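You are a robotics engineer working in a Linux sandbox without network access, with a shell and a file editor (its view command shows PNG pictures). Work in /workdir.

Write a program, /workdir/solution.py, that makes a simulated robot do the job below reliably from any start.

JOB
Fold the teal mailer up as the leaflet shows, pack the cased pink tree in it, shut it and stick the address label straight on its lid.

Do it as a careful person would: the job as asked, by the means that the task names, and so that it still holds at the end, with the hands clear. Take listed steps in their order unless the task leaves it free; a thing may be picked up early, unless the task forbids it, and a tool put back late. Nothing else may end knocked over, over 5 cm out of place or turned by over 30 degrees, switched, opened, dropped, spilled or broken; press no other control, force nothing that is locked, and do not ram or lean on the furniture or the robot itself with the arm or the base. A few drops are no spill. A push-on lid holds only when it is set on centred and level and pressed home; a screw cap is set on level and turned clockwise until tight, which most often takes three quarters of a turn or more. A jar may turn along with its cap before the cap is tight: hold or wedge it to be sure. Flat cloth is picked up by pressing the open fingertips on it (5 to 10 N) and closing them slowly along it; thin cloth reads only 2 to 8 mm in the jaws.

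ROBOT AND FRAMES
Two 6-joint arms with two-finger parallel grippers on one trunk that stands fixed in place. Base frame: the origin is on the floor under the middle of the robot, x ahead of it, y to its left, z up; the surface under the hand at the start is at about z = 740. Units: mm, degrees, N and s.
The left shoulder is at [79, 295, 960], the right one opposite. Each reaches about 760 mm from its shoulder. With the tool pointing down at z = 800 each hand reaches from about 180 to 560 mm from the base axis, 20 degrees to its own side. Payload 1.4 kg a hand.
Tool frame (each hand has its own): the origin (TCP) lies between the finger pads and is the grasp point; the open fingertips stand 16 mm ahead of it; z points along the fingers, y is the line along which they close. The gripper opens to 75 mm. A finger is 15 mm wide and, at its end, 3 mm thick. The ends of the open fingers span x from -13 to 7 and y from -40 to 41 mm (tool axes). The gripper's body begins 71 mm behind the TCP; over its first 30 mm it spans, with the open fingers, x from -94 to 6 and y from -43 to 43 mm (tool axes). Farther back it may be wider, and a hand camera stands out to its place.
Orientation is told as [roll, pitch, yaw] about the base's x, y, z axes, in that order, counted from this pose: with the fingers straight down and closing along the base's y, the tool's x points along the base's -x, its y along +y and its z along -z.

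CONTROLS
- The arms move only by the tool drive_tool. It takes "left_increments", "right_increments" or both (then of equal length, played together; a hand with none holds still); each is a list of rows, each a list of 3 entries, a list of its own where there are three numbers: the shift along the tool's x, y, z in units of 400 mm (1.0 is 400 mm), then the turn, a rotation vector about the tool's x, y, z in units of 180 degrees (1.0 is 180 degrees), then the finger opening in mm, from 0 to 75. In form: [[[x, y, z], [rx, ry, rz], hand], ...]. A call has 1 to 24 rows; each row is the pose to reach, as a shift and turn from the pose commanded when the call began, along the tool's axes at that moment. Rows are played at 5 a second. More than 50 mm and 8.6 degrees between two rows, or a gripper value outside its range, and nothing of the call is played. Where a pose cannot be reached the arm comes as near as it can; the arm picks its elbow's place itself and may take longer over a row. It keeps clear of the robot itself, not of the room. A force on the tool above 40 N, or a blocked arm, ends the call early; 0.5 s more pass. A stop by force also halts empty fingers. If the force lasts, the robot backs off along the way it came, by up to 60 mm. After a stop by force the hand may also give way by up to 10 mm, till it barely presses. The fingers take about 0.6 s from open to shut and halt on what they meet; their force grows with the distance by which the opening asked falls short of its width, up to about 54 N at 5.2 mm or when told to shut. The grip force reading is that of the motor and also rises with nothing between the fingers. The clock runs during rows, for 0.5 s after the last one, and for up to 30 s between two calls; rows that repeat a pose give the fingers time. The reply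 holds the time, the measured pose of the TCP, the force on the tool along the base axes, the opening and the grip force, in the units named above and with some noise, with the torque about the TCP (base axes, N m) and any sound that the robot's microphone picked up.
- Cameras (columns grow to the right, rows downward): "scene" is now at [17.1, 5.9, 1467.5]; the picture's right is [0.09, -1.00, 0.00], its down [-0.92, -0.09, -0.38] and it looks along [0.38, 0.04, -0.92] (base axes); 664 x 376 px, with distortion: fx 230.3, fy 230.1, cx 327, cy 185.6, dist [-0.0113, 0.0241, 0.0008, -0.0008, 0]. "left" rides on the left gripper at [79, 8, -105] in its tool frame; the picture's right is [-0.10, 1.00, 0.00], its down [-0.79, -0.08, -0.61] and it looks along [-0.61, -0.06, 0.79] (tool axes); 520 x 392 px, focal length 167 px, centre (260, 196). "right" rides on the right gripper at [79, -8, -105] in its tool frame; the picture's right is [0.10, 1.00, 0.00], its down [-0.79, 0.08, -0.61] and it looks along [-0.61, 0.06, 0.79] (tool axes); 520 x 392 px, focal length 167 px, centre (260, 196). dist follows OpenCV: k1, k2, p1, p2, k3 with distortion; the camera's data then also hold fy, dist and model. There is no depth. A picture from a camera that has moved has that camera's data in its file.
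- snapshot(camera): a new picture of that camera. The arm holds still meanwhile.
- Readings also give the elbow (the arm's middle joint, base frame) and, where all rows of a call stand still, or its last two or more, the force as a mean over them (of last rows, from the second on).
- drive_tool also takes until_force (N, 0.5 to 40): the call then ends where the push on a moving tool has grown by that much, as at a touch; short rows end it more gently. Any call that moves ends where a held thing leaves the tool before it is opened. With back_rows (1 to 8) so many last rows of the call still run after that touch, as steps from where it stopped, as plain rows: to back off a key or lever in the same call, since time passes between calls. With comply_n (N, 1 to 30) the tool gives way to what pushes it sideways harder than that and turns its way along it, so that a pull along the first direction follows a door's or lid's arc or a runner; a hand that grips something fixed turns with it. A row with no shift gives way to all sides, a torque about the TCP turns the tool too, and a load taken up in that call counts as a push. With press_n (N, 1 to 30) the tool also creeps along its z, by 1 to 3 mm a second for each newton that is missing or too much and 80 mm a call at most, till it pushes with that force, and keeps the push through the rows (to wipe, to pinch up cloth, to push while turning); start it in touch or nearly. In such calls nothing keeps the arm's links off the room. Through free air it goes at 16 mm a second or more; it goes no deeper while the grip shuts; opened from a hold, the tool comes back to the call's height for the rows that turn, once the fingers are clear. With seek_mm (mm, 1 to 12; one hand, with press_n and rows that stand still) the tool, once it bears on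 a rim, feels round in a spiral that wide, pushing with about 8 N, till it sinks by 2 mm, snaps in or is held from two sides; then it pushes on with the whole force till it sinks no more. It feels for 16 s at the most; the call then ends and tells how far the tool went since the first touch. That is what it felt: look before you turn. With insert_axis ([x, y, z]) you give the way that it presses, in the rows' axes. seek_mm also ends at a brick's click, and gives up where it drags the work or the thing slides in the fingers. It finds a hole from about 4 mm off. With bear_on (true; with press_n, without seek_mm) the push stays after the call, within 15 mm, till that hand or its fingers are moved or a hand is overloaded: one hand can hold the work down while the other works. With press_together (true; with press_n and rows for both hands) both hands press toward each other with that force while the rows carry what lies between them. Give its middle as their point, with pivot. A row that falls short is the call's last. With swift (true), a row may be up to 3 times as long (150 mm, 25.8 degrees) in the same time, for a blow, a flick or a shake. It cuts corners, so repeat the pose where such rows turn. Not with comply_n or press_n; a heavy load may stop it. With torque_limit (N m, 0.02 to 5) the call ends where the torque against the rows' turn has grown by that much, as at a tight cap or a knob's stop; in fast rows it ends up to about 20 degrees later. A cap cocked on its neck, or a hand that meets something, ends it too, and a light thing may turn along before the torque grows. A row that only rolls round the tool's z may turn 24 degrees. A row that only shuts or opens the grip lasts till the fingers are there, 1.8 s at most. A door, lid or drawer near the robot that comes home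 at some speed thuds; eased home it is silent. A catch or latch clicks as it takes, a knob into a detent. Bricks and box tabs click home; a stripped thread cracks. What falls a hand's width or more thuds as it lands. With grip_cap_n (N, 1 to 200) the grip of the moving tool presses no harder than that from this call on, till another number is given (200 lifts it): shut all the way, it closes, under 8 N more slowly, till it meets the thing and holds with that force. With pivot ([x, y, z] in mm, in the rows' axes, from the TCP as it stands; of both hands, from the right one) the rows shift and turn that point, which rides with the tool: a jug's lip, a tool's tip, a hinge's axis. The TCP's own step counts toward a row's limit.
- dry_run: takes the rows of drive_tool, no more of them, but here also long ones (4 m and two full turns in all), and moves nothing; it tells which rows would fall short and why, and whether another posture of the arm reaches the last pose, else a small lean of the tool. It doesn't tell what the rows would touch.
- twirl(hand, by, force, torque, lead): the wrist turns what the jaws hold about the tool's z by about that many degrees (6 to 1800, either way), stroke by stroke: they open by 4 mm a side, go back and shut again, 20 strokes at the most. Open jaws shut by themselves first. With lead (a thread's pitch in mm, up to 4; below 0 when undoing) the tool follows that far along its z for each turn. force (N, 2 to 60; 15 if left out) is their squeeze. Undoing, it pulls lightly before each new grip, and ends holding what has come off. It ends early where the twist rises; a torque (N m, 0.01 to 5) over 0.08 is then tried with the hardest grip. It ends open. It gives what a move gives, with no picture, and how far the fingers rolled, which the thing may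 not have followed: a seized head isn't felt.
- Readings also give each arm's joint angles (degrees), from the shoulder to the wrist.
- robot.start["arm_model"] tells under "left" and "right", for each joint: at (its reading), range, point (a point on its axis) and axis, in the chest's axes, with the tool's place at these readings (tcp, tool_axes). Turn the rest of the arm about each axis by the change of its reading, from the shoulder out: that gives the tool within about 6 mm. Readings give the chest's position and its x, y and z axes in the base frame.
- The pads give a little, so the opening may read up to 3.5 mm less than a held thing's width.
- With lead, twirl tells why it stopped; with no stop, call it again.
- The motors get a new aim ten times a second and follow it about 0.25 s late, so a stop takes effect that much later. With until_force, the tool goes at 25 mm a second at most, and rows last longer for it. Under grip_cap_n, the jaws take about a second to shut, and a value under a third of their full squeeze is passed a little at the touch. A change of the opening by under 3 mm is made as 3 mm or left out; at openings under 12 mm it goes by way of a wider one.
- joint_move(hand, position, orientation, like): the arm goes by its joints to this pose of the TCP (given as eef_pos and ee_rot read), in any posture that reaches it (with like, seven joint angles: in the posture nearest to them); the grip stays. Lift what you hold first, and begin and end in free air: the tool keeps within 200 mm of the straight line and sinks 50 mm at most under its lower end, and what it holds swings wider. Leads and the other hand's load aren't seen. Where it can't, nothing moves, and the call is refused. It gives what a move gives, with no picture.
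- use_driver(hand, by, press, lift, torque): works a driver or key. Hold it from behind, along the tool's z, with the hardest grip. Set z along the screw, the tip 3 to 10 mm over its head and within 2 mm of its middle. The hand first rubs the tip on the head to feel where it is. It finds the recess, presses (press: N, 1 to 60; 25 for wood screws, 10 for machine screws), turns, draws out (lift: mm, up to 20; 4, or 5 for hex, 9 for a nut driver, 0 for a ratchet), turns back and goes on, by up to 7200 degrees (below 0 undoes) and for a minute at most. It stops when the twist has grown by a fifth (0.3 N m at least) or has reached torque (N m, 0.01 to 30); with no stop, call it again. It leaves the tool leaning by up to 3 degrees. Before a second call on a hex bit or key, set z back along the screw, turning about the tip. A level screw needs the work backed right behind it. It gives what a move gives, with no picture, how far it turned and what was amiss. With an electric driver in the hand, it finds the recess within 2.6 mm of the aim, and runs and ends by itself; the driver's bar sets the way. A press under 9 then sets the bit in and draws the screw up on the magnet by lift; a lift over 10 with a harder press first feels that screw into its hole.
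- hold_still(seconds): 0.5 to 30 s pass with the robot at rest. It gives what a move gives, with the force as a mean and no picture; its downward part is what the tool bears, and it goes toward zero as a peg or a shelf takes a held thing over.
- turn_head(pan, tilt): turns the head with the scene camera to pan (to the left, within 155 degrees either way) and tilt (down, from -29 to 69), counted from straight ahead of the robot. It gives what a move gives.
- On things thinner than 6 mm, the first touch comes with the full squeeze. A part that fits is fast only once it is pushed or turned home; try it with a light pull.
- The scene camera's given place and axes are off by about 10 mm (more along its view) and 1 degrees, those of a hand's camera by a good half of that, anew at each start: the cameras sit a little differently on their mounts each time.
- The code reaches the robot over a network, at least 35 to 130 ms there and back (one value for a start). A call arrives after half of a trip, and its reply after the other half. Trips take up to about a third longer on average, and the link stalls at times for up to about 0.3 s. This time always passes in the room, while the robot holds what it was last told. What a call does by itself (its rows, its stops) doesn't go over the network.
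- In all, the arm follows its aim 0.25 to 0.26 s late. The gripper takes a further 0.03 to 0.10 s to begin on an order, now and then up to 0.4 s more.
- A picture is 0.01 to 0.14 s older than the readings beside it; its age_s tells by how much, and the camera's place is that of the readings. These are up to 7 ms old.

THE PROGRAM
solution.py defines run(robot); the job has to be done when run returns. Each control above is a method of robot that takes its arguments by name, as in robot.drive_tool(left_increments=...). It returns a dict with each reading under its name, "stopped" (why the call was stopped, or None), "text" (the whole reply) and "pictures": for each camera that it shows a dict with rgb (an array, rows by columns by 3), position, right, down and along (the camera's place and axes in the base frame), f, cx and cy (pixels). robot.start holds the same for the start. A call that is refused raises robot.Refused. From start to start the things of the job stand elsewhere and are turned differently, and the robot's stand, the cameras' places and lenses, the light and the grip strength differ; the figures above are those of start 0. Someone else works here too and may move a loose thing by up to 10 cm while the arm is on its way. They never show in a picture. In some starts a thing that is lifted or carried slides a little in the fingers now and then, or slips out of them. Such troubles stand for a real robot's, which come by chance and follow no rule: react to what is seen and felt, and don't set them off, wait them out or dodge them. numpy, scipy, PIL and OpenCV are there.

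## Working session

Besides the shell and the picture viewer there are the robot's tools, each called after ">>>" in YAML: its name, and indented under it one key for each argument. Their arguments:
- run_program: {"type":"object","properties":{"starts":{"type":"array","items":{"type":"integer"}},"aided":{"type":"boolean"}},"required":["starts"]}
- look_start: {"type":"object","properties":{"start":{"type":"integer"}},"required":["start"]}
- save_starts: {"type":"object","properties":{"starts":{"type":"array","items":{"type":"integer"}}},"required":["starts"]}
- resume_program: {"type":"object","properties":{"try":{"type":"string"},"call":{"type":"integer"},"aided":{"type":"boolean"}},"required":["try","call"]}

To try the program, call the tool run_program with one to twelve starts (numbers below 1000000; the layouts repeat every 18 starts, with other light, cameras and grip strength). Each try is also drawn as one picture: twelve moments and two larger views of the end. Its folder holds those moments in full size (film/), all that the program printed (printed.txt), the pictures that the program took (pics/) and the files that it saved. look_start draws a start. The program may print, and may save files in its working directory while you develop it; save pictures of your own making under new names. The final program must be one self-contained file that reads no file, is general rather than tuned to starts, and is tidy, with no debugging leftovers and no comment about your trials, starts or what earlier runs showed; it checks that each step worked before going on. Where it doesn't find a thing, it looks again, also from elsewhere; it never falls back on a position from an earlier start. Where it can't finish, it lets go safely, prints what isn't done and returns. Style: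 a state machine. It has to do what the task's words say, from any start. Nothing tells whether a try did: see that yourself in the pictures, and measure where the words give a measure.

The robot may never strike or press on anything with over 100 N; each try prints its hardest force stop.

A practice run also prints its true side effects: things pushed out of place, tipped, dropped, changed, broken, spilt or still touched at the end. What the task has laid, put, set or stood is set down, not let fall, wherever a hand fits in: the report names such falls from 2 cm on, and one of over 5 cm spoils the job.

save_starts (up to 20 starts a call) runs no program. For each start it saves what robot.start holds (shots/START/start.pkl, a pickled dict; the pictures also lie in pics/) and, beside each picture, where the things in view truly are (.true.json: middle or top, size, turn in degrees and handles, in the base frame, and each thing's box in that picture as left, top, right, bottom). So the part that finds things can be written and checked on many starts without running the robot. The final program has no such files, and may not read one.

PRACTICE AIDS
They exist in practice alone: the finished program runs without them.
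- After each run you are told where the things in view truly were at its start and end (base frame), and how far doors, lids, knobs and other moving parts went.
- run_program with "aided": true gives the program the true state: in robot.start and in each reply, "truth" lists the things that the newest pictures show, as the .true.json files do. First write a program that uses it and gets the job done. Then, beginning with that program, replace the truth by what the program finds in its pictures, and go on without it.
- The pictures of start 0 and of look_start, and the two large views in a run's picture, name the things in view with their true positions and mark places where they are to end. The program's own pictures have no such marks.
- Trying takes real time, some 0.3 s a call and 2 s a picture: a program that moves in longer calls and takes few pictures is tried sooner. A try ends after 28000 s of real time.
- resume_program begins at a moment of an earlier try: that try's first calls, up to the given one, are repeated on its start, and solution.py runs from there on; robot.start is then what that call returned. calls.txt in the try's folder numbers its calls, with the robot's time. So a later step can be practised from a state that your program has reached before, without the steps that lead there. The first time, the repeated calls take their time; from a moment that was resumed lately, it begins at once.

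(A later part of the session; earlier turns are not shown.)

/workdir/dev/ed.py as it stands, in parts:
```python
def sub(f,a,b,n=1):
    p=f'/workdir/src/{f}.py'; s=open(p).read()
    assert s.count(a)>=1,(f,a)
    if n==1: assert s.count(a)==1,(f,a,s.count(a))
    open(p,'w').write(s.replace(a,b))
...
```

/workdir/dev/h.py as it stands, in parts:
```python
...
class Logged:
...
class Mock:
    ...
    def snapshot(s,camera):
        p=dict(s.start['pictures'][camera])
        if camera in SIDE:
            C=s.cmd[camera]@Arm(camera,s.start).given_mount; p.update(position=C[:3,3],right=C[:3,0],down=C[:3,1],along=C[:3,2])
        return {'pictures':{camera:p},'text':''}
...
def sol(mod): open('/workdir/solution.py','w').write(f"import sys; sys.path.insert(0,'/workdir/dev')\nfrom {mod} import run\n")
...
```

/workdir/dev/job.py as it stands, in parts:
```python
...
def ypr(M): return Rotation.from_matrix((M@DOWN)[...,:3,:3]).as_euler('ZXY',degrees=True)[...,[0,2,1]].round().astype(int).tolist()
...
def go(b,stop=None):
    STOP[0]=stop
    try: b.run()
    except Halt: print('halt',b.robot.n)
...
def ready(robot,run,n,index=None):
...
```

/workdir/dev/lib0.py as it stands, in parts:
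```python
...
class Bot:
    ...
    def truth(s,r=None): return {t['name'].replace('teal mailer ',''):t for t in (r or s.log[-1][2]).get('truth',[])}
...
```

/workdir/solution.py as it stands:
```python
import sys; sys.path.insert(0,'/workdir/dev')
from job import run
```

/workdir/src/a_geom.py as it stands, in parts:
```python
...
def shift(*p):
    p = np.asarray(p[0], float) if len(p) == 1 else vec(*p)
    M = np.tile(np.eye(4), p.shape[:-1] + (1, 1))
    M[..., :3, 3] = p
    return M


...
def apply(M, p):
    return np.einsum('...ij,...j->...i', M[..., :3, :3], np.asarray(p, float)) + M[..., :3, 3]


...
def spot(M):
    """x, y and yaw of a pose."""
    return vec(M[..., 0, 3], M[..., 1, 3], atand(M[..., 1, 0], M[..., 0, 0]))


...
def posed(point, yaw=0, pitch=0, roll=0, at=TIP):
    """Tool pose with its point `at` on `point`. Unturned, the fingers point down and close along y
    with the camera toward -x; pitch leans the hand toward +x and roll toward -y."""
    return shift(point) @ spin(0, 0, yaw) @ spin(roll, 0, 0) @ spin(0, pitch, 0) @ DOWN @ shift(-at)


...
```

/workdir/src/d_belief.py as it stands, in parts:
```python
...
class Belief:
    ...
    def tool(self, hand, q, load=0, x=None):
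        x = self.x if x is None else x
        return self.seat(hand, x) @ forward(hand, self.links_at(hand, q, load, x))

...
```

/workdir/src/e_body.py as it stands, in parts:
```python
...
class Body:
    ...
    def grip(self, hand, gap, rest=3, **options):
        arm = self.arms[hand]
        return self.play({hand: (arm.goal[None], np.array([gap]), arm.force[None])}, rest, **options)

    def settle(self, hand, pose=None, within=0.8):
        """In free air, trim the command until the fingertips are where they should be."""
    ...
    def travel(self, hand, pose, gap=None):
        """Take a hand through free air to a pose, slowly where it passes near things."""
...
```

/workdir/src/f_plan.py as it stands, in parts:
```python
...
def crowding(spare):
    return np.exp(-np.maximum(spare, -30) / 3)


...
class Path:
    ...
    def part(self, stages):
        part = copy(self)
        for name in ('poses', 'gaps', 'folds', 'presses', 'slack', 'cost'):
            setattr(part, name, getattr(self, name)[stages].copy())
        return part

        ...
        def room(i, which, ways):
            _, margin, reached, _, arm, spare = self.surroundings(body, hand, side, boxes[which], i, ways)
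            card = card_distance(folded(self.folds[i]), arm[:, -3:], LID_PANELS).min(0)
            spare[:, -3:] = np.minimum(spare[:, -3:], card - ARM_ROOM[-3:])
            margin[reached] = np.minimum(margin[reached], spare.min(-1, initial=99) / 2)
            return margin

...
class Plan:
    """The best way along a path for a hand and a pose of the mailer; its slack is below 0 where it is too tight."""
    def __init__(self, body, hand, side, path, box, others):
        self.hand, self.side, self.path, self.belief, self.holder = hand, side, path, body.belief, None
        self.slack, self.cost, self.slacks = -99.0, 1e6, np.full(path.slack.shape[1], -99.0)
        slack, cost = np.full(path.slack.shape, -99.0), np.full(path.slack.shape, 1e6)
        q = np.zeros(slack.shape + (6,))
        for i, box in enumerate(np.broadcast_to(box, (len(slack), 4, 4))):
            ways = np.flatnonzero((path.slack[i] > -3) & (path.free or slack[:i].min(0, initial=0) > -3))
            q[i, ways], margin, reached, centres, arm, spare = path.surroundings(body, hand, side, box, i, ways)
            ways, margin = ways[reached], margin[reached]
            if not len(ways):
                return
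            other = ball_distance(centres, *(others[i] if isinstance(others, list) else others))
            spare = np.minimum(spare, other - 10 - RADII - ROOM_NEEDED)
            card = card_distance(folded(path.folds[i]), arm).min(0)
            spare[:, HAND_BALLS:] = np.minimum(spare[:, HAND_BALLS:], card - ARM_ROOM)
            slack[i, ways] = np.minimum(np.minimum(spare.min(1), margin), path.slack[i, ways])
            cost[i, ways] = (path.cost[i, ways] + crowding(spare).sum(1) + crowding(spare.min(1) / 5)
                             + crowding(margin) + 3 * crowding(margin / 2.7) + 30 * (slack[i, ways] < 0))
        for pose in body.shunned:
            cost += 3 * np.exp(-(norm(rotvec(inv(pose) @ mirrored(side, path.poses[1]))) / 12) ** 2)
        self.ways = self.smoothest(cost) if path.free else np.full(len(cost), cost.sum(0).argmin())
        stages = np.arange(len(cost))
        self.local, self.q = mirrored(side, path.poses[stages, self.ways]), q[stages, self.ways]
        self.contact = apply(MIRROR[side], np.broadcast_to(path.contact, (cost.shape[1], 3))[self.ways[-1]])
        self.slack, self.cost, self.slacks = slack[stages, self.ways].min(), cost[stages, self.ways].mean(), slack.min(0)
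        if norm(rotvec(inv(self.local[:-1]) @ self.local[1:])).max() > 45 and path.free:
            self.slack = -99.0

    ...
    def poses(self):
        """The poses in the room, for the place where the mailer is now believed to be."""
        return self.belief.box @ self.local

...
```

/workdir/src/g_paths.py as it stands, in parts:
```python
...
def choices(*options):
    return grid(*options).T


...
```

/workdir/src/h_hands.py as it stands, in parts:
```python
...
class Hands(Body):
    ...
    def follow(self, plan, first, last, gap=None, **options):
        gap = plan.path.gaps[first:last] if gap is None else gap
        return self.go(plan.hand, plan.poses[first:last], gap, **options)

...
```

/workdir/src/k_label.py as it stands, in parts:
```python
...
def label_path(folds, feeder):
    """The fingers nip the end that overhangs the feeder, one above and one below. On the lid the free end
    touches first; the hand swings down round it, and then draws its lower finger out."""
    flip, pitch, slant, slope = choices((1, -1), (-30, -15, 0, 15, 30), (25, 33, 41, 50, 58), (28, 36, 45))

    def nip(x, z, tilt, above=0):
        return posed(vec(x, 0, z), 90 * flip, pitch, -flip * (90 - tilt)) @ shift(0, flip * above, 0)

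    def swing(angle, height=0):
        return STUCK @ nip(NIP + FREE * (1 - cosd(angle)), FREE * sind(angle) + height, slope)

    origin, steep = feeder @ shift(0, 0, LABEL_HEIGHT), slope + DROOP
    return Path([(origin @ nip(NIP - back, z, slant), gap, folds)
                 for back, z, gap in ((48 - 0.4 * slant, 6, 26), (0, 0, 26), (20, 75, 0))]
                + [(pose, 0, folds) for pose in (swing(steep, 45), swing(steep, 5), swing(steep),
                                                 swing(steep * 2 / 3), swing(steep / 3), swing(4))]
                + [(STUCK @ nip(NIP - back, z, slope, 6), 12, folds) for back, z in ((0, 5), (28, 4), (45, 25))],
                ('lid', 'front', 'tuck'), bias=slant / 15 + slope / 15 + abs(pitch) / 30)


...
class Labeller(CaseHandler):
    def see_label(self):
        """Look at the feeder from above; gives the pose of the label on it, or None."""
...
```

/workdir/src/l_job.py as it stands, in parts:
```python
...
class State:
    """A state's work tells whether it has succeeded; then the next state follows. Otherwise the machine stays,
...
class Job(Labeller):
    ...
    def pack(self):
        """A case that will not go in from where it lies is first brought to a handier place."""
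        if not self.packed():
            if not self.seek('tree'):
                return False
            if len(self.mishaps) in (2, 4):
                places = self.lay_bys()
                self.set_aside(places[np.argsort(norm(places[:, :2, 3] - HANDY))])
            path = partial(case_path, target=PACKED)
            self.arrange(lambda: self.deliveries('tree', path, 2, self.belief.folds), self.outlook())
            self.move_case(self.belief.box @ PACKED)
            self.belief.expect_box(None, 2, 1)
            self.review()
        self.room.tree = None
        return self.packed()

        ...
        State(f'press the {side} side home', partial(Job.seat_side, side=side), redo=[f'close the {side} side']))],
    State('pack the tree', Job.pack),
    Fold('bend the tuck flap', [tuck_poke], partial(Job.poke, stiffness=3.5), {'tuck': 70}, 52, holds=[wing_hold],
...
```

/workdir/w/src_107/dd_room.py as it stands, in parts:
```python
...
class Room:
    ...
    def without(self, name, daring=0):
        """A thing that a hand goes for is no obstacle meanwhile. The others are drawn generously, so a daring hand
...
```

```bash
cd /workdir/dev; export OMP_NUM_THREADS=1 OPENBLAS_NUM_THREADS=1; grep -B8 '636-652' ../w/m7.txt | cut -c1-150; cat > t73.py <<'E'
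from job import *
m=Mock(); b=ready(m,'107_start25',1071)
box=b.belief.box
import k_label
for dx in (0,-6,-12):
  with b.room.without('feeder') as pose:
    P=(-30,-22,-15,-8,0,8,15,22,30,38); S=(41,50,58,64)
    opts=np.array(choices((1, -1), P, S, (28, 36, 45))).T
    k_label.choices=lambda *a:opts.T
    path=label_path(b.belief.folds,inv(box)@shift(dx,0,0)@pose)
    sl=path.slack[0].copy(); path.slack[:]=20
    p=Plan(b,'right','left',path.part(slice(3)),box,NOBODY); s=getattr(p,'slacks')
    best={}
    for w in np.argsort(-s)[:30]: best.setdefault(tuple(opts[w,:3].astype(int).tolist()),[round(s[w],1)]).append(int(sl[w]))
    print(dx,{k:[float(v[0])]+v[1:] for k,v in best.items() if v[0]>-5})
E
python3 t73.py
```

```text
  advance 537 8 True [360. 200.  20.] 0s
  use rr 2 [[0, -28, 58], [0, -28, -2]] hold front 26 2 at [360. 200.  20.] 9s
526-575 [16] crease the top of the right side: True | Router ?/24 Rtop ?/52 Rinner ?/20 | est 360 200 20 10s 446M
  use rr 1 [[0, -40, 42], [0, -40, 0]] hold front 26 4 at [360. 200.  20.] 0s
575-636 [17] close the right side: True | Rfear ?/90 Rbear ?/90 Router ?/90 Rtop ?/80 Rinner ?/100 | est 359 200 20 1s 446M
  spot [340. -60.  20.] 9s
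  advance 648 9 True [340. -60.  20.] 0s
  use ll 2 [[-90, -10, 0], [-90, -10, 0]] at [340. -60.  20.] 11s
636-652 [19] pack the tree: TROUBLE |  | est 340 -60 20 12s 446M
0 {(-1, 38, 64): [20.0, -7, -16, -12], (-1, 30, 64): [15.9, -7, -6, -2], (-1, 38, 58): [14.3, -16, -12, -7], (-1, 22, 64): [11.3, -2, -3, 3], (-1, 30, 58): [8.5, -2, -6, -7], (1, 30, 64): [8.4, -7, -6, -8], (-1, 15, 64): [7.9, 2, 7, 3], (1, -15, 64): [6.6, 41, 37, 37], (1, 38, 64): [6.0, -13, -15, -15], (1, -8, 64): [5.2, 39, 32, 34]}
-6 {(-1, 38, 64): [15.0, -7, -16, -12], (-1, 30, 64): [9.9, -7, -6, -2], (-1, 38, 58): [8.4, -16, -12, -7], (1, 38, 64): [5.9, -15, -15, -13], (-1, 22, 64): [5.4, -2, 3, -3], (-1, 0, 64): [4.6, 19, 13, 14], (-1, 8, 64): [4.1, 9, 12, 7], (1, -8, 64): [3.9, 34, 39, 32], (-1, -8, 64): [3.9, 19, 27, 19], (1, 0, 64): [3.4, 23, 27, 24]}
-12 {(-1, 38, 64): [9.1, -7, -16, -12], (-1, 0, 64): [4.7, 19, 13, 14], (-1, 30, 64): [4.0, -6, -7, -2], (-1, -8, 64): [4.0, 19, 19, 27], (-1, 15, 64): [2.7, 2, 3, 7], (-1, 38, 58): [2.5, -12, -16, -7], (-1, -15, 64): [2.4, 25, 34, 26], (1, -15, 64): [1.6, 37, 37, 41], (-1, 8, 64): [0.9, 7, 12, 9], (1, 0, 64): [0.4, 24, 23, 27]}
```

```bash
cd /workdir/dev; export OMP_NUM_THREADS=1 OPENBLAS_NUM_THREADS=1; cat > /tmp/e.py <<'E'
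import sys; sys.path.insert(0,'/workdir/dev')
from ed import *
sub('f_plan',"""                             + crowding(margin) + 3 * crowding(margin / 2.7) + 30 * (slack[i, ways] < 0))""",
"""                             + crowding(margin) + 3 * crowding(margin / 2.7)
                             + (slack[i, ways] < 0) * (30 - 40 * slack[i, ways]))""")
sub('l_job',"if len(self.mishaps) in (2, 4):","if len(self.mishaps) % 2:")
sub('l_job',"State('pack the tree', Job.pack),","State('pack the tree', Job.pack, tries=10),")
sub('k_label',"(-30, -15, 0, 15, 30), (25, 33, 41, 50, 58), (28, 36, 45))","(-30, -15, -7, 0, 7, 15, 30), (25, 33, 41, 50, 58, 65),\n                                        (28, 36, 45))")
E
python3 /tmp/e.py; cat > x26.py <<'E'
from job import *
import k_label
def run(robot):
    b=Job(Logged(robot)); go(b,'make room')
    slant=(58,65,65,65)[int(robot.start['pictures']['scene']['rgb'].sum())%4]
    ch=choices; k_label.choices=lambda *a: ch(a[0],a[1],(slant,),a[3]) if len(a)==4 else ch(*a)
    b.room.feeder=b.see_label(); print('slant',slant,'label',spot(b.room.feeder),b.robot.truth['address label']['centre'])
    with b.room.without('feeder') as pose:
        path=label_path(b.belief.folds,inv(b.belief.box)@pose); path.slack[:]=20
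        p=Plan(b,'right','left',path.part(slice(3)),b.belief.box,NOBODY)
    print(p.slack,ypr(p.poses[:1])); hand='right'
    def show(t): b.snapshot('right'); b.snapshot('left'); L=b.robot.truth['address label']; print(t,b.robot.n,L['centre'],L.get('yaw'),L.get('tilt'),apply(b.tool(hand),TIP),b.arms[hand].opening)
    b.travel('left',posed((400,-90,900),-60,0,-45))
    b.travel(hand,p.poses[0],26); b.settle(hand); show('before')
    b.follow(p,1,2,pace=6,rest=1); show('in')
    b.grip(hand,0,rest=4,grip_cap_n=20); show('shut')
    b.follow(p,2,3,sliding=True,pace=5); show('up')
E
python3 -c "import h; h.sol('x26')"
```

```text
(no output)
```

>>> run_program:
  starts: [7,43,61]
  aided: true

```text
start 7: the program crashed; ended at 68 s after 44 calls; force stops 0; side effects: none; picture: runs/109_start7/film.png
truly, at the start (base frame, mm): teal mailer middle [450.0, 137.0, 741.0], turned 168.0 degrees; cased pink tree middle [419.0, 338.0, 760.0], turned 178.0 degrees; teal mailer inside top [450.0, 133.0, 743.0], turned 168.0 degrees; address label middle [310.0, -298.0, 815.0], turned -86.0 degrees; teal mailer right lid wing middle [318.0, -15.0, 741.0], turned to 0.0 degrees (shut 90.0, open 0.0); teal mailer right front ear middle [360.0, 245.0, 741.0], turned to -0.0 degrees (shut 90.0, open 0.0); teal mailer right wall top middle [304.0, 168.0, 741.0], turned to 0.0 degrees (shut 90.0, open 0.0); teal mailer right inner wall middle [273.0, 175.0, 741.0], turned to 0.0 degrees (shut 90.0, open 0.0); teal mailer right outer wall middle [335.0, 161.0, 741.0], turned to -0.0 degrees (shut 90.0, open 0.0); teal mailer right back ear middle [324.0, 75.0, 741.0], turned to 0.0 degrees (shut 90.0, open 0.0); yellow citrine tree middle [306.0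, 425.0, 772.0], turned -90.0 degrees; teal mailer lid middle [414.0, -34.0, 741.0], turned to -0.0 degrees (shut 90.0, open 0.0); blue sodalite tree middle [386.0, 425.0, 772.0], turned -90.0 degrees; teal mailer tuck flap middle [397.0, -115.0, 741.0], turned to -0.0 degrees (shut 90.0, open 0.0); teal mailer front wall middle [469.0, 223.0, 741.0], turned to 0.0 degrees (shut 90.0, open 0.0); teal mailer back wall middle [432.0, 51.0, 741.0], turned to -0.0 degrees (shut 90.0, open 0.0)
truly, at the end (base frame, mm): teal mailer middle [450.0, 137.0, 741.0], turned 168.0 degrees; cased pink tree middle [419.0, 338.0, 760.0], turned 178.0 degrees; teal mailer inside top [450.0, 133.0, 743.0], turned 168.0 degrees; address label middle [310.0, -298.0, 815.0], turned -86.0 degrees; label feeder middle [350.0, -295.0, 777.0], turned -86.0 degrees; yellow citrine tree middle [306.0, 425.0, 772.0], turned -90.0 degrees; blue sodalite tree middle [386.0, 425.0, 772.0], turned -90.0 degrees; purple amethyst tree middle [351.0, 485.0, 772.0], turned -90.0 degrees; orange carnelian tree middle [271.0, 485.0, 772.0], turned -90.0 degrees; teal mailer tuck flap middle [397.0, -115.0, 741.0], turned to -0.0 degrees (shut 90.0, open 0.0); stepped side middle [383.0, 551.0, 850.0], turned -90.0 degrees; green aventurine tree middle [436.0, 485.0, 772.0], turned -90.0 degrees; red garnet tree middle [471.0, 425.0, 772.0], turned -90.0 degrees; stepped side middle [383.0, 599.0, 850.0], turned -90.0 degrees; slotted block middle [384.0, 575.0, 750.0], turned -90.0 degrees; teal mailer right lid wing middle [318.0, -15.0, 741.0], turned to 0.0 degrees (shut 90.0, open 0.0)
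truly, parts that move: teal mailer right lid wing turns from 90 (shut) to 0 (open) degrees: 0 at the start, 0 to 0 on the way, 0 at the end; teal mailer right front ear turns from 90 (shut) to 0 (open) degrees: -0 at the start, -0 to -0 on the way, -0 at the end; teal mailer right wall top turns from 90 (shut) to 0 (open) degrees: 0 at the start, 0 to 0 on the way, 0 at the end; teal mailer right inner wall turns from 90 (shut) to 0 (open) degrees: 0 at the start, 0 to 0 on the way, 0 at the end; teal mailer right outer wall turns from 90 (shut) to 0 (open) degrees: -0 at the start, -0 to -0 on the way, -0 at the end; teal mailer right back ear turns from 90 (shut) to 0 (open) degrees: 0 at the start, 0 to 0 on the way, 0 at the end; teal mailer lid turns from 90 (shut) to 0 (open) degrees: -0 at the start, -0 to -0 on the way, -0 at the end; teal mailer tuck flap turns from 90 (shut) to 0 (open) degrees: -0 at the start, -0 to -0 on the way, -0 at the end
0-16 [0] find where the cameras sit: True |  | box 450 137 -102 est 0 0 0 14s 151M
16-42 [1] survey the table: True |  | box 450 137 -102 est 451 150 -100 37s 378M
halt 42
slant 58 label [ 318.8 -287.4    5.5] [310.0, -298.0, 815.0]
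5.002866697444915 [[-85, 30, 32]]
Traceback (most recent call last):
  File "/workdir/dev/x26.py", line 13, in run
    b.travel('left',posed((400,-90,900),-60,0,-45))
    ~~~~~~~~^^^^^^^^^^^^^^^^^^^^^^^^^^^^^^^^^^^^^^^
  File "/workdir/src/e_body.py", line 287, in travel
    raise Trouble(f'the {hand} hand cannot reach its place')
e_body.Trouble: the left hand cannot reach its place

start 43: the program crashed; ended at 67 s after 43 calls; force stops 0; side effects: none; picture: runs/109_start43/film.png
truly, at the start (base frame, mm): teal mailer middle [450.0, 137.0, 741.0], turned 168.0 degrees; cased pink tree middle [419.0, 338.0, 760.0], turned 178.0 degrees; teal mailer inside top [450.0, 133.0, 743.0], turned 168.0 degrees; address label middle [310.0, -298.0, 815.0], turned -86.0 degrees; teal mailer right lid wing middle [318.0, -15.0, 741.0], turned to 0.0 degrees (shut 90.0, open 0.0); teal mailer right front ear middle [360.0, 245.0, 741.0], turned to -0.0 degrees (shut 90.0, open 0.0); teal mailer right inner wall middle [273.0, 175.0, 741.0], turned to 0.0 degrees (shut 90.0, open 0.0); teal mailer right wall top middle [304.0, 168.0, 741.0], turned to 0.0 degrees (shut 90.0, open 0.0); teal mailer right outer wall middle [335.0, 161.0, 741.0], turned to -0.0 degrees (shut 90.0, open 0.0); teal mailer right back ear middle [324.0, 75.0, 741.0], turned to 0.0 degrees (shut 90.0, open 0.0); yellow citrine tree middle [306.0, 425.0, 772.0], turned -90.0 degrees; blue sodalite tree middle [386.0, 425.0, 772.0], turned -90.0 degrees; teal mailer lid middle [414.0, -34.0, 741.0], turned to -0.0 degrees (shut 90.0, open 0.0); teal mailer tuck flap middle [397.0, -115.0, 741.0], turned to -0.0 degrees (shut 90.0, open 0.0); teal mailer front wall middle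 [469.0, 223.0, 741.0], turned to 0.0 degrees (shut 90.0, open 0.0); teal mailer back wall middle [432.0, 51.0, 741.0], turned to -0.0 degrees (shut 90.0, open 0.0)
truly, at the end (base frame, mm): teal mailer middle [450.0, 137.0, 741.0], turned 168.0 degrees; cased pink tree middle [419.0, 338.0, 760.0], turned 178.0 degrees; teal mailer inside top [450.0, 133.0, 743.0], turned 168.0 degrees; address label middle [310.0, -298.0, 815.0], turned -86.0 degrees; label feeder middle [350.0, -295.0, 777.0], turned -86.0 degrees; yellow citrine tree middle [306.0, 425.0, 772.0], turned -90.0 degrees; blue sodalite tree middle [386.0, 425.0, 772.0], turned -90.0 degrees; purple amethyst tree middle [351.0, 485.0, 772.0], turned -90.0 degrees; teal mailer tuck flap middle [397.0, -115.0, 741.0], turned to -0.0 degrees (shut 90.0, open 0.0); orange carnelian tree middle [271.0, 485.0, 772.0], turned -90.0 degrees; stepped side middle [383.0, 551.0, 850.0], turned -90.0 degrees; green aventurine tree middle [436.0, 485.0, 772.0], turned -90.0 degrees; red garnet tree middle [471.0, 425.0, 772.0], turned -90.0 degrees; stepped side middle [383.0, 599.0, 850.0], turned -90.0 degrees; slotted block middle [384.0, 575.0, 750.0], turned -90.0 degrees; teal mailer right lid wing middle [318.0, -15.0, 741.0], turned to 0.0 degrees (shut 90.0, open 0.0)
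truly, parts that move: teal mailer right lid wing turns from 90 (shut) to 0 (open) degrees: 0 at the start, 0 to 0 on the way, 0 at the end; teal mailer right front ear turns from 90 (shut) to 0 (open) degrees: -0 at the start, -0 to -0 on the way, -0 at the end; teal mailer right inner wall turns from 90 (shut) to 0 (open) degrees: 0 at the start, 0 to 0 on the way, 0 at the end; teal mailer right wall top turns from 90 (shut) to 0 (open) degrees: 0 at the start, 0 to 0 on the way, 0 at the end; teal mailer right outer wall turns from 90 (shut) to 0 (open) degrees: -0 at the start, -0 to -0 on the way, -0 at the end; teal mailer right back ear turns from 90 (shut) to 0 (open) degrees: 0 at the start, 0 to 0 on the way, 0 at the end; teal mailer lid turns from 90 (shut) to 0 (open) degrees: -0 at the start, -0 to -0 on the way, -0 at the end; teal mailer tuck flap turns from 90 (shut) to 0 (open) degrees: -0 at the start, -0 to -0 on the way, -0 at the end
0-16 [0] find where the cameras sit: True |  | box 450 137 -102 est 0 0 0 15s 149M
16-41 [1] survey the table: True |  | box 450 137 -102 est 447 154 -100 38s 387M
halt 41
slant 65 label [ 318.4 -284.9    5.5] [310.0, -298.0, 815.0]
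6.560395249635462 [[-84, 0, 25]]
Traceback (most recent call last):
  File "/workdir/dev/x26.py", line 13, in run
    b.travel('left',posed((400,-90,900),-60,0,-45))
    ~~~~~~~~^^^^^^^^^^^^^^^^^^^^^^^^^^^^^^^^^^^^^^^
  File "/workdir/src/e_body.py", line 287, in travel
    raise Trouble(f'the {hand} hand cannot reach its place')
e_body.Trouble: the left hand cannot reach its place

start 61: the program crashed; ended at 70 s after 46 calls; force stops 0; side effects: none; picture: runs/109_start61/film.png
truly, at the start (base frame, mm): teal mailer middle [450.0, 137.0, 741.0], turned 168.0 degrees; cased pink tree middle [419.0, 338.0, 760.0], turned 178.0 degrees; teal mailer inside top [450.0, 133.0, 743.0], turned 168.0 degrees; address label middle [310.0, -298.0, 815.0], turned -86.0 degrees; teal mailer right front ear middle [360.0, 245.0, 741.0], turned to -0.0 degrees (shut 90.0, open 0.0); teal mailer right lid wing middle [318.0, -15.0, 741.0], turned to 0.0 degrees (shut 90.0, open 0.0); teal mailer right wall top middle [304.0, 168.0, 741.0], turned to 0.0 degrees (shut 90.0, open 0.0); teal mailer right inner wall middle [273.0, 175.0, 741.0], turned to 0.0 degrees (shut 90.0, open 0.0); teal mailer right outer wall middle [335.0, 161.0, 741.0], turned to -0.0 degrees (shut 90.0, open 0.0); teal mailer right back ear middle [324.0, 75.0, 741.0], turned to 0.0 degrees (shut 90.0, open 0.0); yellow citrine tree middle [306.0, 425.0, 772.0], turned -90.0 degrees; teal mailer tuck flap middle [397.0, -115.0, 741.0], turned to -0.0 degrees (shut 90.0, open 0.0); teal mailer lid middle [414.0, -34.0, 741.0], turned to -0.0 degrees (shut 90.0, open 0.0); teal mailer front wall middle [469.0, 223.0, 741.0], turned to 0.0 degrees (shut 90.0, open 0.0);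 blue sodalite tree middle [386.0, 425.0, 772.0], turned -90.0 degrees; teal mailer back wall middle [432.0, 51.0, 741.0], turned to -0.0 degrees (shut 90.0, open 0.0)
truly, at the end (base frame, mm): teal mailer middle [450.0, 137.0, 741.0], turned 168.0 degrees; cased pink tree middle [419.0, 338.0, 760.0], turned 178.0 degrees; teal mailer inside top [450.0, 133.0, 743.0], turned 168.0 degrees; address label middle [310.0, -298.0, 815.0], turned -86.0 degrees; label feeder middle [350.0, -295.0, 777.0], turned -86.0 degrees; yellow citrine tree middle [306.0, 425.0, 772.0], turned -90.0 degrees; blue sodalite tree middle [386.0, 425.0, 772.0], turned -90.0 degrees; purple amethyst tree middle [351.0, 485.0, 772.0], turned -90.0 degrees; orange carnelian tree middle [271.0, 485.0, 772.0], turned -90.0 degrees; stepped side middle [383.0, 551.0, 850.0], turned -90.0 degrees; teal mailer tuck flap middle [397.0, -115.0, 741.0], turned to -0.0 degrees (shut 90.0, open 0.0); green aventurine tree middle [436.0, 485.0, 772.0], turned -90.0 degrees; red garnet tree middle [471.0, 425.0, 772.0], turned -90.0 degrees; stepped side middle [383.0, 599.0, 850.0], turned -90.0 degrees; slotted block middle [384.0, 575.0, 750.0], turned -90.0 degrees; teal mailer right lid wing middle [318.0, -15.0, 741.0], turned to 0.0 degrees (shut 90.0, open 0.0)
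truly, parts that move: teal mailer right front ear turns from 90 (shut) to 0 (open) degrees: -0 at the start, -0 to -0 on the way, -0 at the end; teal mailer right lid wing turns from 90 (shut) to 0 (open) degrees: 0 at the start, 0 to 0 on the way, 0 at the end; teal mailer right wall top turns from 90 (shut) to 0 (open) degrees: 0 at the start, 0 to 0 on the way, 0 at the end; teal mailer right inner wall turns from 90 (shut) to 0 (open) degrees: 0 at the start, 0 to 0 on the way, 0 at the end; teal mailer right outer wall turns from 90 (shut) to 0 (open) degrees: -0 at the start, -0 to -0 on the way, -0 at the end; teal mailer right back ear turns from 90 (shut) to 0 (open) degrees: 0 at the start, 0 to 0 on the way, 0 at the end; teal mailer tuck flap turns from 90 (shut) to 0 (open) degrees: -0 at the start, -0 to -0 on the way, -0 at the end; teal mailer lid turns from 90 (shut) to 0 (open) degrees: -0 at the start, -0 to -0 on the way, -0 at the end
0-16 [0] find where the cameras sit: True |  | box 450 137 -102 est 0 0 0 14s 150M
16-44 [1] survey the table: True |  | box 450 137 -102 est 447 147 -100 39s 387M
halt 44
slant 65 label [ 317.4 -289.6    5.3] [310.0, -298.0, 815.0]
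9.172694981570459 [[-85, 15, 25]]
Traceback (most recent call last):
  File "/workdir/dev/x26.py", line 13, in run
    b.travel('left',posed((400,-90,900),-60,0,-45))
    ~~~~~~~~^^^^^^^^^^^^^^^^^^^^^^^^^^^^^^^^^^^^^^^
  File "/workdir/src/e_body.py", line 287, in travel
    raise Trouble(f'the {hand} hand cannot reach its place')
e_body.Trouble: the left hand cannot reach its place
```

```bash
cd /workdir; ls; ls runs | tail -20; cat dev/x26.py; wc -l src/*; cat solution.py | head -20
```

```text
dev
pics
runs
shots
solution.py
src
start0
w
104_start4
104_start6
104_start8
104_start9
105_start0
105_start12
105_start3
105_start5
106_start1
106_start14
106_start3
106_start6
107_start21
107_start25
107_start27
107_start34
108_start7
109_start43
109_start61
109_start7
from job import *
import k_label
def run(robot):
    b=Job(Logged(robot)); go(b,'make room')
    slant=(58,65,65,65)[int(robot.start['pictures']['scene']['rgb'].sum())%4]
    ch=choices; k_label.choices=lambda *a: ch(a[0],a[1],(slant,),a[3]) if len(a)==4 else ch(*a)
    b.room.feeder=b.see_label(); print('slant',slant,'label',spot(b.room.feeder),b.robot.truth['address label']['centre'])
    with b.room.without('feeder') as pose:
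        path=label_path(b.belief.folds,inv(b.belief.box)@pose); path.slack[:]=20
        p=Plan(b,'right','left',path.part(slice(3)),b.belief.box,NOBODY)
    print(p.slack,ypr(p.poses[:1])); hand='right'
    def show(t): b.snapshot('right'); b.snapshot('left'); L=b.robot.truth['address label']; print(t,b.robot.n,L['centre'],L.get('yaw'),L.get('tilt'),apply(b.tool(hand),TIP),b.arms[hand].opening)
    b.travel('left',posed((400,-90,900),-60,0,-45))
    b.travel(hand,p.poses[0],26); b.settle(hand); show('before')
    b.follow(p,1,2,pace=6,rest=1); show('in')
    b.grip(hand,0,rest=4,grip_cap_n=20); show('shut')
    b.follow(p,2,3,sliding=True,pace=5); show('up')
      0 src/__pycache__
    237 src/a_geom.py
    102 src/b_mailer.py
    311 src/c_sight.py
    100 src/d_belief.py
    193 src/dd_room.py
    354 src/e_body.py
    226 src/f_plan.py
    302 src/g_paths.py
    333 src/h_hands.py
      7 src/head.txt
    123 src/i_case.py
    210 src/j_mover.py
     82 src/k_label.py
    302 src/l_job.py
   2882 total
import sys; sys.path.insert(0,'/workdir/dev')
from x26 import runwc: src/__pycache__: Is a directory
```

```bash
cd /workdir/src; cat head.txt a_geom.py b_mailer.py
```

```text
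"""Folds the teal mailer, packs the cased pink tree, shuts the lid and sticks the address label on it.

A model of the mailer's creased blank is fitted to the pictures. That gives its place and every crease
angle, and it shows how the soft arms truly stand. For each fold the program chooses a hand, a way to turn
it and a place on the table that leave enough room, and afterwards it looks whether the fold has taken.
The state machine at the end of the file lists the steps.
"""
import numpy as np
from scipy.spatial.transform import Rotation

# ---------------------------------------------------------------------------
# Poses: 4 x 4 matrices in mm and degrees; every function takes stacks of them
# ---------------------------------------------------------------------------

TABLE = 740.0
DOWN = np.diag([-1.0, 1.0, -1.0, 1.0])


def vec(*parts):
    return np.stack(np.broadcast_arrays(*parts), -1).astype(float)


def grid(*axes):
    return vec(*[g.ravel() for g in np.meshgrid(*axes, indexing='ij')])


def norm(v):
    return np.linalg.norm(v, axis=-1)


def unit(v):
    return v / np.maximum(norm(v), 1e-9)[..., None]


def sind(a):
    return np.sin(np.radians(a))


def cosd(a):
    return np.cos(np.radians(a))


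def atand(y, x):
    return np.degrees(np.arctan2(y, x))


def wrap(a, period=360):
    return (a + period / 2) % period - period / 2


def shift(*p):
    p = np.asarray(p[0], float) if len(p) == 1 else vec(*p)
    M = np.tile(np.eye(4), p.shape[:-1] + (1, 1))
    M[..., :3, 3] = p
    return M


def spin(*v):
    """Turn by a rotation vector."""
    v = np.asarray(v[0], float) if len(v) == 1 else vec(*v)
    M = shift(0 * v)
    if v.size:
        M[..., :3, :3] = Rotation.from_rotvec(np.radians(v).reshape(-1, 3)).as_matrix().reshape(v.shape + (3,))
    return M


def turn_about(axis, angle):
    """Turn about x, y or z (0, 1 or 2)."""
    M, i, j = np.zeros(np.shape(angle) + (4, 4)), (axis + 1) % 3, (axis + 2) % 3
    M[..., 3, 3] = M[..., axis, axis] = 1
    M[..., i, i] = M[..., j, j] = cosd(angle)
    M[..., j, i] = sind(angle)
    M[..., i, j] = -M[..., j, i]
    return M


def rotvec(M):
    v = Rotation.from_matrix(M[..., :3, :3].reshape(-1, 3, 3)).as_rotvec(degrees=True)
    return v.reshape(M.shape[:-2] + (3,))


def nudge(d, about=(0, 0, 0)):
    """Shift by d[:3] and turn by d[3:6] about a point."""
    return shift(d[..., :3] + about) @ spin(d[..., 3:6]) @ shift(-np.asarray(about, float))


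def inv(M):
    return np.linalg.inv(M)


def apply(M, p):
    return np.einsum('...ij,...j->...i', M[..., :3, :3], np.asarray(p, float)) + M[..., :3, 3]


def carry(M, points):
    """Every point by every pose."""
    return points @ np.swapaxes(M[..., :3, :3], -1, -2) + M[..., None, :3, 3]


def beyond(planes, points):
    """How far points lie outside the convex body that these planes bound."""
    return (planes[:, :3] @ points.reshape(-1, 3).T + planes[:, 3:]).max(0).reshape(points.shape[:-1])


def blend(A, B, t):
    t = np.asarray(t, float)[..., None]
    return shift(t * (B[:3, 3] - A[:3, 3])) @ A @ spin(t * rotvec(inv(A) @ B))


def on_table(x, y, yaw):
    return shift(x, y, TABLE) @ spin(0, 0, yaw)


def spot(M):
    """x, y and yaw of a pose."""
    return vec(M[..., 0, 3], M[..., 1, 3], atand(M[..., 1, 0], M[..., 0, 0]))


# ---------------------------------------------------------------------------
# The arms
# ---------------------------------------------------------------------------

SIDE = {'left': 1, 'right': -1}
HAND = {1: 'left', -1: 'right'}
OTHER = {'left': 'right', 'right': 'left'}
Q_MIN = np.array([-148, -88, 2, -88, 2, -118.0])
Q_MAX = np.array([173, 118, 175, 88, 178, 118.0])
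STIFFNESS = np.array([75, 75, 77, 10.5, 10.8, 10.5])     # N m / rad of the motors
FLEX = np.array([0, 0.05, 0.06, 0.15, 0.3, 0.1])        # degrees / N m behind the encoders
FRICTION = np.array([0.08, 0.25, 0.18, 0.1, 0.12, 0.1])  # degrees that a joint trails
MASSES = [(1.2, (0, 0, 140)), (1.0, (130, 0, 50)), (0.45, (20, 0, -50)), (0.4, (0, 0, -30)),
          (0.55, (-35, 0, -75))]
UPPER_ARM, FOREARM, FOREARM_RISE = 264.0, np.hypot(245, 60), atand(60, 245)
WRIST_CENTRE = np.array([-44, 0, -166.3])
PLATE = np.array([(1, 0, 0, -165), (-1, 0, 0, -80), (0, 1, 0, -410), (0, -1, 0, -410), (0, 0, 1, -852),
                  (0, 0, -1, 785)], float)   # the plate that carries both arms
BERTH = 14   # mm from its trunk within which the robot takes no command


def shoulder(hand):
    return np.array([60, 300 * SIDE[hand], 960.0])


def links(hand, q):
    """Frames of the upper arm, the forearm, the two wrist links and the tool."""
    s, q = SIDE[hand], np.moveaxis(q, -1, 0)
    upper = shift(shoulder(hand)) @ turn_about(2, -s * q[0]) @ shift(20, 0, 0) @ turn_about(1, q[1])
    fore = upper @ shift(0, 0, UPPER_ARM) @ turn_about(1, q[2] - 90)
    wrist = fore @ shift(245, 0, 60) @ turn_about(1, q[3] - 90)
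    yoke = wrist @ shift(0, 0, -74) @ turn_about(0, s * (q[4] - 90))
    return upper, fore, wrist, yoke, yoke @ turn_about(2, s * q[5]) @ (DOWN @ shift(-WRIST_CENTRE))


def forward(hand, q):
    return links(hand, q)[-1]


def inverse(hand, M):
    """Joint angles for a tool pose; far outside their range where there are none."""
    w = apply(M, WRIST_CENTRE) - shoulder(hand)
    heading = atand(w[..., 1], w[..., 0])
    R = turn_about(2, -heading) @ M @ DOWN
    pitch, twist = atand(R[..., 0, 2], R[..., 2, 2]), atand(R[..., 1, 0], R[..., 1, 1])
    roll = -np.degrees(np.arcsin(np.clip(R[..., 1, 2], -1, 1)))
    out, up = norm(w[..., :2]) - 20 + 74 * sind(pitch), w[..., 2] + 74 * cosd(pitch)
    span = np.hypot(out, up)
    k = (UPPER_ARM ** 2 + span ** 2 - FOREARM ** 2) / (2 * UPPER_ARM * span)
    lift = atand(out, up) - np.degrees(np.arccos(np.clip(k, -1, 1)))
    droop = FOREARM_RISE - atand(up - UPPER_ARM * cosd(lift), out - UPPER_ARM * sind(lift))
    elbow = droop - lift + 90 - 500 * np.maximum(k - 1, 0)
    s = SIDE[hand]
    return vec(-s * heading, lift, elbow, pitch - droop + 90, 90 + s * roll, s * twist)


def joint_margin(q):
    """Degrees to the nearest joint limit; a stretched elbow counts as one."""
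    stretch = (q[..., 2] - FOREARM_RISE - 12) / 2
    return np.minimum(np.minimum(q - Q_MIN, Q_MAX - q).min(-1), stretch)


def joint_axes(hand, F):
    """Direction of each joint's axis and a point on it, from the links' frames."""
    s = SIDE[hand]
    return list(zip([np.array([0, 0, -s]), F[0][..., :3, 1], F[1][..., :3, 1], F[2][..., :3, 1],
                     s * F[3][..., :3, 0], s * F[3][..., :3, 2]],
                    [shoulder(hand)] + [F[i][..., :3, 3] for i in (0, 1, 2, 3, 3)]))


def levers(hand, q, point):
    """Metres that a point moves per radian of each joint."""
    return np.stack([np.cross(axis, point - origin) / 1000 for axis, origin in joint_axes(hand, links(hand, q))], -2)


def weight_torque(hand, q):
    F = links(hand, q)
    weights = [(9.81e-3 * mass, apply(M, centre)) for M, (mass, centre) in zip(F, MASSES)]
    arms = [(axis, sum(w * (p - origin) for w, p in weights[max(i - 1, 0):]))
            for i, (axis, origin) in enumerate(joint_axes(hand, F))]
    return vec(*[axis[..., 0] * arm[..., 1] - axis[..., 1] * arm[..., 0] for axis, arm in arms])


# Points of the tool: the middle of the shut fingertips, their corner on the camera's side, and the pads' middle.
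TIP, HEEL, PAD = np.array([-1, 0, 16.0]), np.array([5, 0, 16.0]), np.array([-5, 0, 0.0])


def posed(point, yaw=0, pitch=0, roll=0, at=TIP):
    """Tool pose with its point `at` on `point`. Unturned, the fingers point down and close along y
    with the camera toward -x; pitch leans the hand toward +x and roll toward -y."""
    return shift(point) @ spin(0, 0, yaw) @ spin(roll, 0, 0) @ spin(0, pitch, 0) @ DOWN @ shift(-at)


FINGER_BALLS = np.array([(x, y, z, r) for z, y, r, xs in (
    (13, 0, 3.5, (3, -5)), (5, 0, 4.5, (2, -7, -14)), (-6, 1, 6, (1, -10, -21)),
    (-19, 3, 8, (0, -14, -27)), (-34, 6, 10, (-2, -20, -37)), (-52, 11, 13, (-4, -24, -44, -64)))
    for x in xs], float)
BODY_BALLS = np.array(
    [(x, y, -74, 15) for x in (-6, -31, -56, -81) for y in (-31, -10, 10, 31)]
    + [(-82, 0, -93, 17)] + [(-44, 0, z, 33) for z in (-105, -135, -165)]
    + [(x, 0, -113, 13) for x in (0, 20, 40, 60)] + [(86, 0, -114, 25)], float)
ARM_BALLS = [np.array([(0, 0, z, 48) for z in (50, 100, 155, 210, 264)], float),
             np.array([(x, 0, 57, 42) for x in (10, 60, 110, 160, 205)], float),
             np.array([(5, 0, -8, 48), (45, 0, -74, 35), (78, 0, -74, 35)], float)]
FINGERS = 2 * len(FINGER_BALLS)
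RADII = np.concatenate([FINGER_BALLS, FINGER_BALLS, BODY_BALLS, *ARM_BALLS])[:, 3]
HAND_BALLS = FINGERS + len(BODY_BALLS)


def hand_balls(M, gap):
    fingers = [carry(M @ shift(0, s * np.asarray(gap) / 2, 0), FINGER_BALLS[:, :3] * (1, s, 1)) for s in (1, -1)]
    return np.concatenate([*fingers, carry(M, BODY_BALLS[:, :3])], -2)


def off_trunk(centres):
    """How far an arm's balls are from the plate, and those of its hand also from the shoulders."""
    distance, hand = beyond(PLATE, centres), centres[..., :HAND_BALLS, :]
    posts = np.maximum(norm(abs(hand[..., :2]) - shoulder('left')[:2]) - 62, hand[..., 2] - 1030)
    distance[..., :HAND_BALLS] = np.minimum(distance[..., :HAND_BALLS], posts)
    return distance


def arm_balls(hand, q, gap):
    """Centres and radii of balls that cover an arm, the fingers first."""
    F = links(hand, q)
    return np.concatenate([hand_balls(F[-1], gap)] + [carry(M, b[:, :3]) for M, b in zip(F, ARM_BALLS)], -2), RADII
import cv2
from a_geom import *

# ---------------------------------------------------------------------------
# The mailer. Its frame lies on the table under the middle of its bottom, x toward the lid.
# ---------------------------------------------------------------------------

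CARD, WALL = 2.6, 60.5   # thickness of the card, height of a finished side


class Panel:
    """A flat piece of card that turns about a crease on its parent; angles count from flat."""

    def __init__(self, name, parent, pivot, axis, outline, holes=()):
        self.name, self.parent = name, parent
        self.pivot, self.axis = np.array([*pivot, CARD / 2]), np.array([*axis, 0.0])
        self.rings = [np.array(ring, float) for ring in (outline, *holes)]
        hull = cv2.convexHull(self.rings[0].astype(np.float32))[:, 0].astype(float)
        step = unit(np.roll(hull, -1, 0) - hull)
        normal = np.c_[step[:, 1], -step[:, 0]]
        self.sides = np.c_[normal, 0 * hull[:, 0], -(normal * hull).sum(1)]
        self.planes = np.vstack([(0, 0, 1, -CARD), (0, 0, -1, 0), self.sides])
        self.corners = np.c_[hull, np.full(len(hull), CARD / 2)]


def cut_blank():
    def both(half):
        return half + [(x, -y) for x, y in half[::-1]]

    def arc(x, y, r, angles):
        return [(x + r * cosd(a), y + r * sind(a)) for a in angles]

    slots = [[(a * 18.6, b * 78.2), (a * 43.3, b * 78.2), (a * 43.3, b * 82.9), (a * 18.6, b * 82.9)]
             for a in (1, -1) for b in (1, -1)]
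    notch, round_end = arc(-116.6, 0, 11, (15, 40, 65, 90)), arc(265.5, 54, 17, (90, 67, 45, 22, 0))
    panels = [
        Panel('bottom', None, (0, 0), (0, 0), both([(-59, 88), (59, 88)]), slots),
        Panel('front', 'bottom', (-59, 0), (0, 1), both(notch + [(-116.6, 84.7), (-59, 84.7)])),
        Panel('back', 'bottom', (59, 0), (0, -1), both([(59, 84.7), (117, 84.7)])),
        Panel('lid', 'back', (117, 0), (0, -1), both([(117, 76.5), (231.5, 76.5)])),
        Panel('tuck', 'lid', (231.5, 0), (0, -1), both([(231.5, 71)] + round_end))]
    ear = [(61.9, 84.7), (61.9, 134), (65.5, 138.1), (98, 138.1), (107.8, 123), (111.8, 112), (114.5, 84.7)]
    wing = [(119, 76.5), (121.7, 87.5), (126.3, 95), (131.5, 100.8), (168, 124.9), (207.6, 124.7), (224.6, 76.5)]
    for side, s in SIDE.items():
        for name, parent, crease, outline in (
                ('front ear', 'front', 84.7, [(-x, y) for x, y in ear]),
                ('back ear', 'back', 84.7, ear),
                ('outer', 'bottom', 88.2, [(-59.2, 88), (-59.2, 145.5), (59.2, 145.5), (59.2, 88)]),
                ('top', f'{side} outer', 146.1, [(-55.3, 145.5), (-55.3, 152.5), (55.3, 152.5), (55.3, 145.5)]),
                ('inner', f'{side} top', 153, [(-55.3, 152.5), (-52.5, 208.5), (52.5, 208.5), (55.3, 152.5)]),
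                ('wing', 'lid', 76.5, wing)):
            panels.append(Panel(f'{side} {name}', parent, (0, s * crease), (s, 0),
                                [(x, s * y) for x, y in outline]))
    return panels


PANELS = cut_blank()
INDEX = {panel.name: i for i, panel in enumerate(PANELS)}
RIDES_ON = np.eye(len(PANELS), dtype=bool)
for _i, _panel in enumerate(PANELS[1:], 1):
    RIDES_ON[_i] |= RIDES_ON[INDEX[_panel.parent]]


def folded(folds):
    """Poses of all panels, each from its place in the flat blank, for these crease angles."""
    own = (shift([p.pivot for p in PANELS]) @ spin(np.array([p.axis for p in PANELS]) * folds[:, None])
           @ shift([-p.pivot for p in PANELS]))
    for i, panel in enumerate(PANELS[1:], 1):
        own[i] = own[INDEX[panel.parent]] @ own[i]
    return own


def card_distance(frames, points, panels=PANELS):
    """Distance from points to each panel, the panels first."""
    result = []
    for panel in panels:
        M = frames[INDEX[panel.name]]
        local = (points - M[:3, 3]).reshape(-1, 3) @ M[:3, :3]
        beside = beyond(panel.sides, local)
        above = abs(local[..., 2] - CARD / 2) - CARD / 2
        result.append(np.hypot(np.maximum(beside, 0), np.maximum(above, 0)))
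    return np.reshape(result, (len(panels), *points.shape[:-1]))


def rim_samples(step=3.0):
    """Points along the rims of the panels, with their outward normals, panels and rings."""
    rows = []
    for i, panel in enumerate(PANELS):
        for r, ring in enumerate(panel.rings):
            ends = np.roll(ring, -1, 0)
            outward = np.sign((ring[:, 0] * ends[:, 1] - ring[:, 1] * ends[:, 0]).sum()) * (-1 if r else 1)
            for a, b in zip(ring, ends):
                length, t = norm(b - a), unit(b - a)
                count = max(1, int((length - 2) / step))
                for d in (np.arange(count) + 0.5) / count * max(length - 2, 0) + min(1, length / 2):
                    rows.append((*(a + t * d), 0, outward * t[1], -outward * t[0], 0, i, r))
    rows = np.array(rows)
    return rows[:, :3], rows[:, 3:6], rows[:, 6].astype(int), rows[:, 7] > 0


RIM, RIM_NORMAL, RIM_PANEL, RIM_IN_SLOT = rim_samples()
RIM_ON_CREASE = (card_distance(folded(np.zeros(len(PANELS))), RIM + 0.9 * RIM_NORMAL) == 0).any(0)
```

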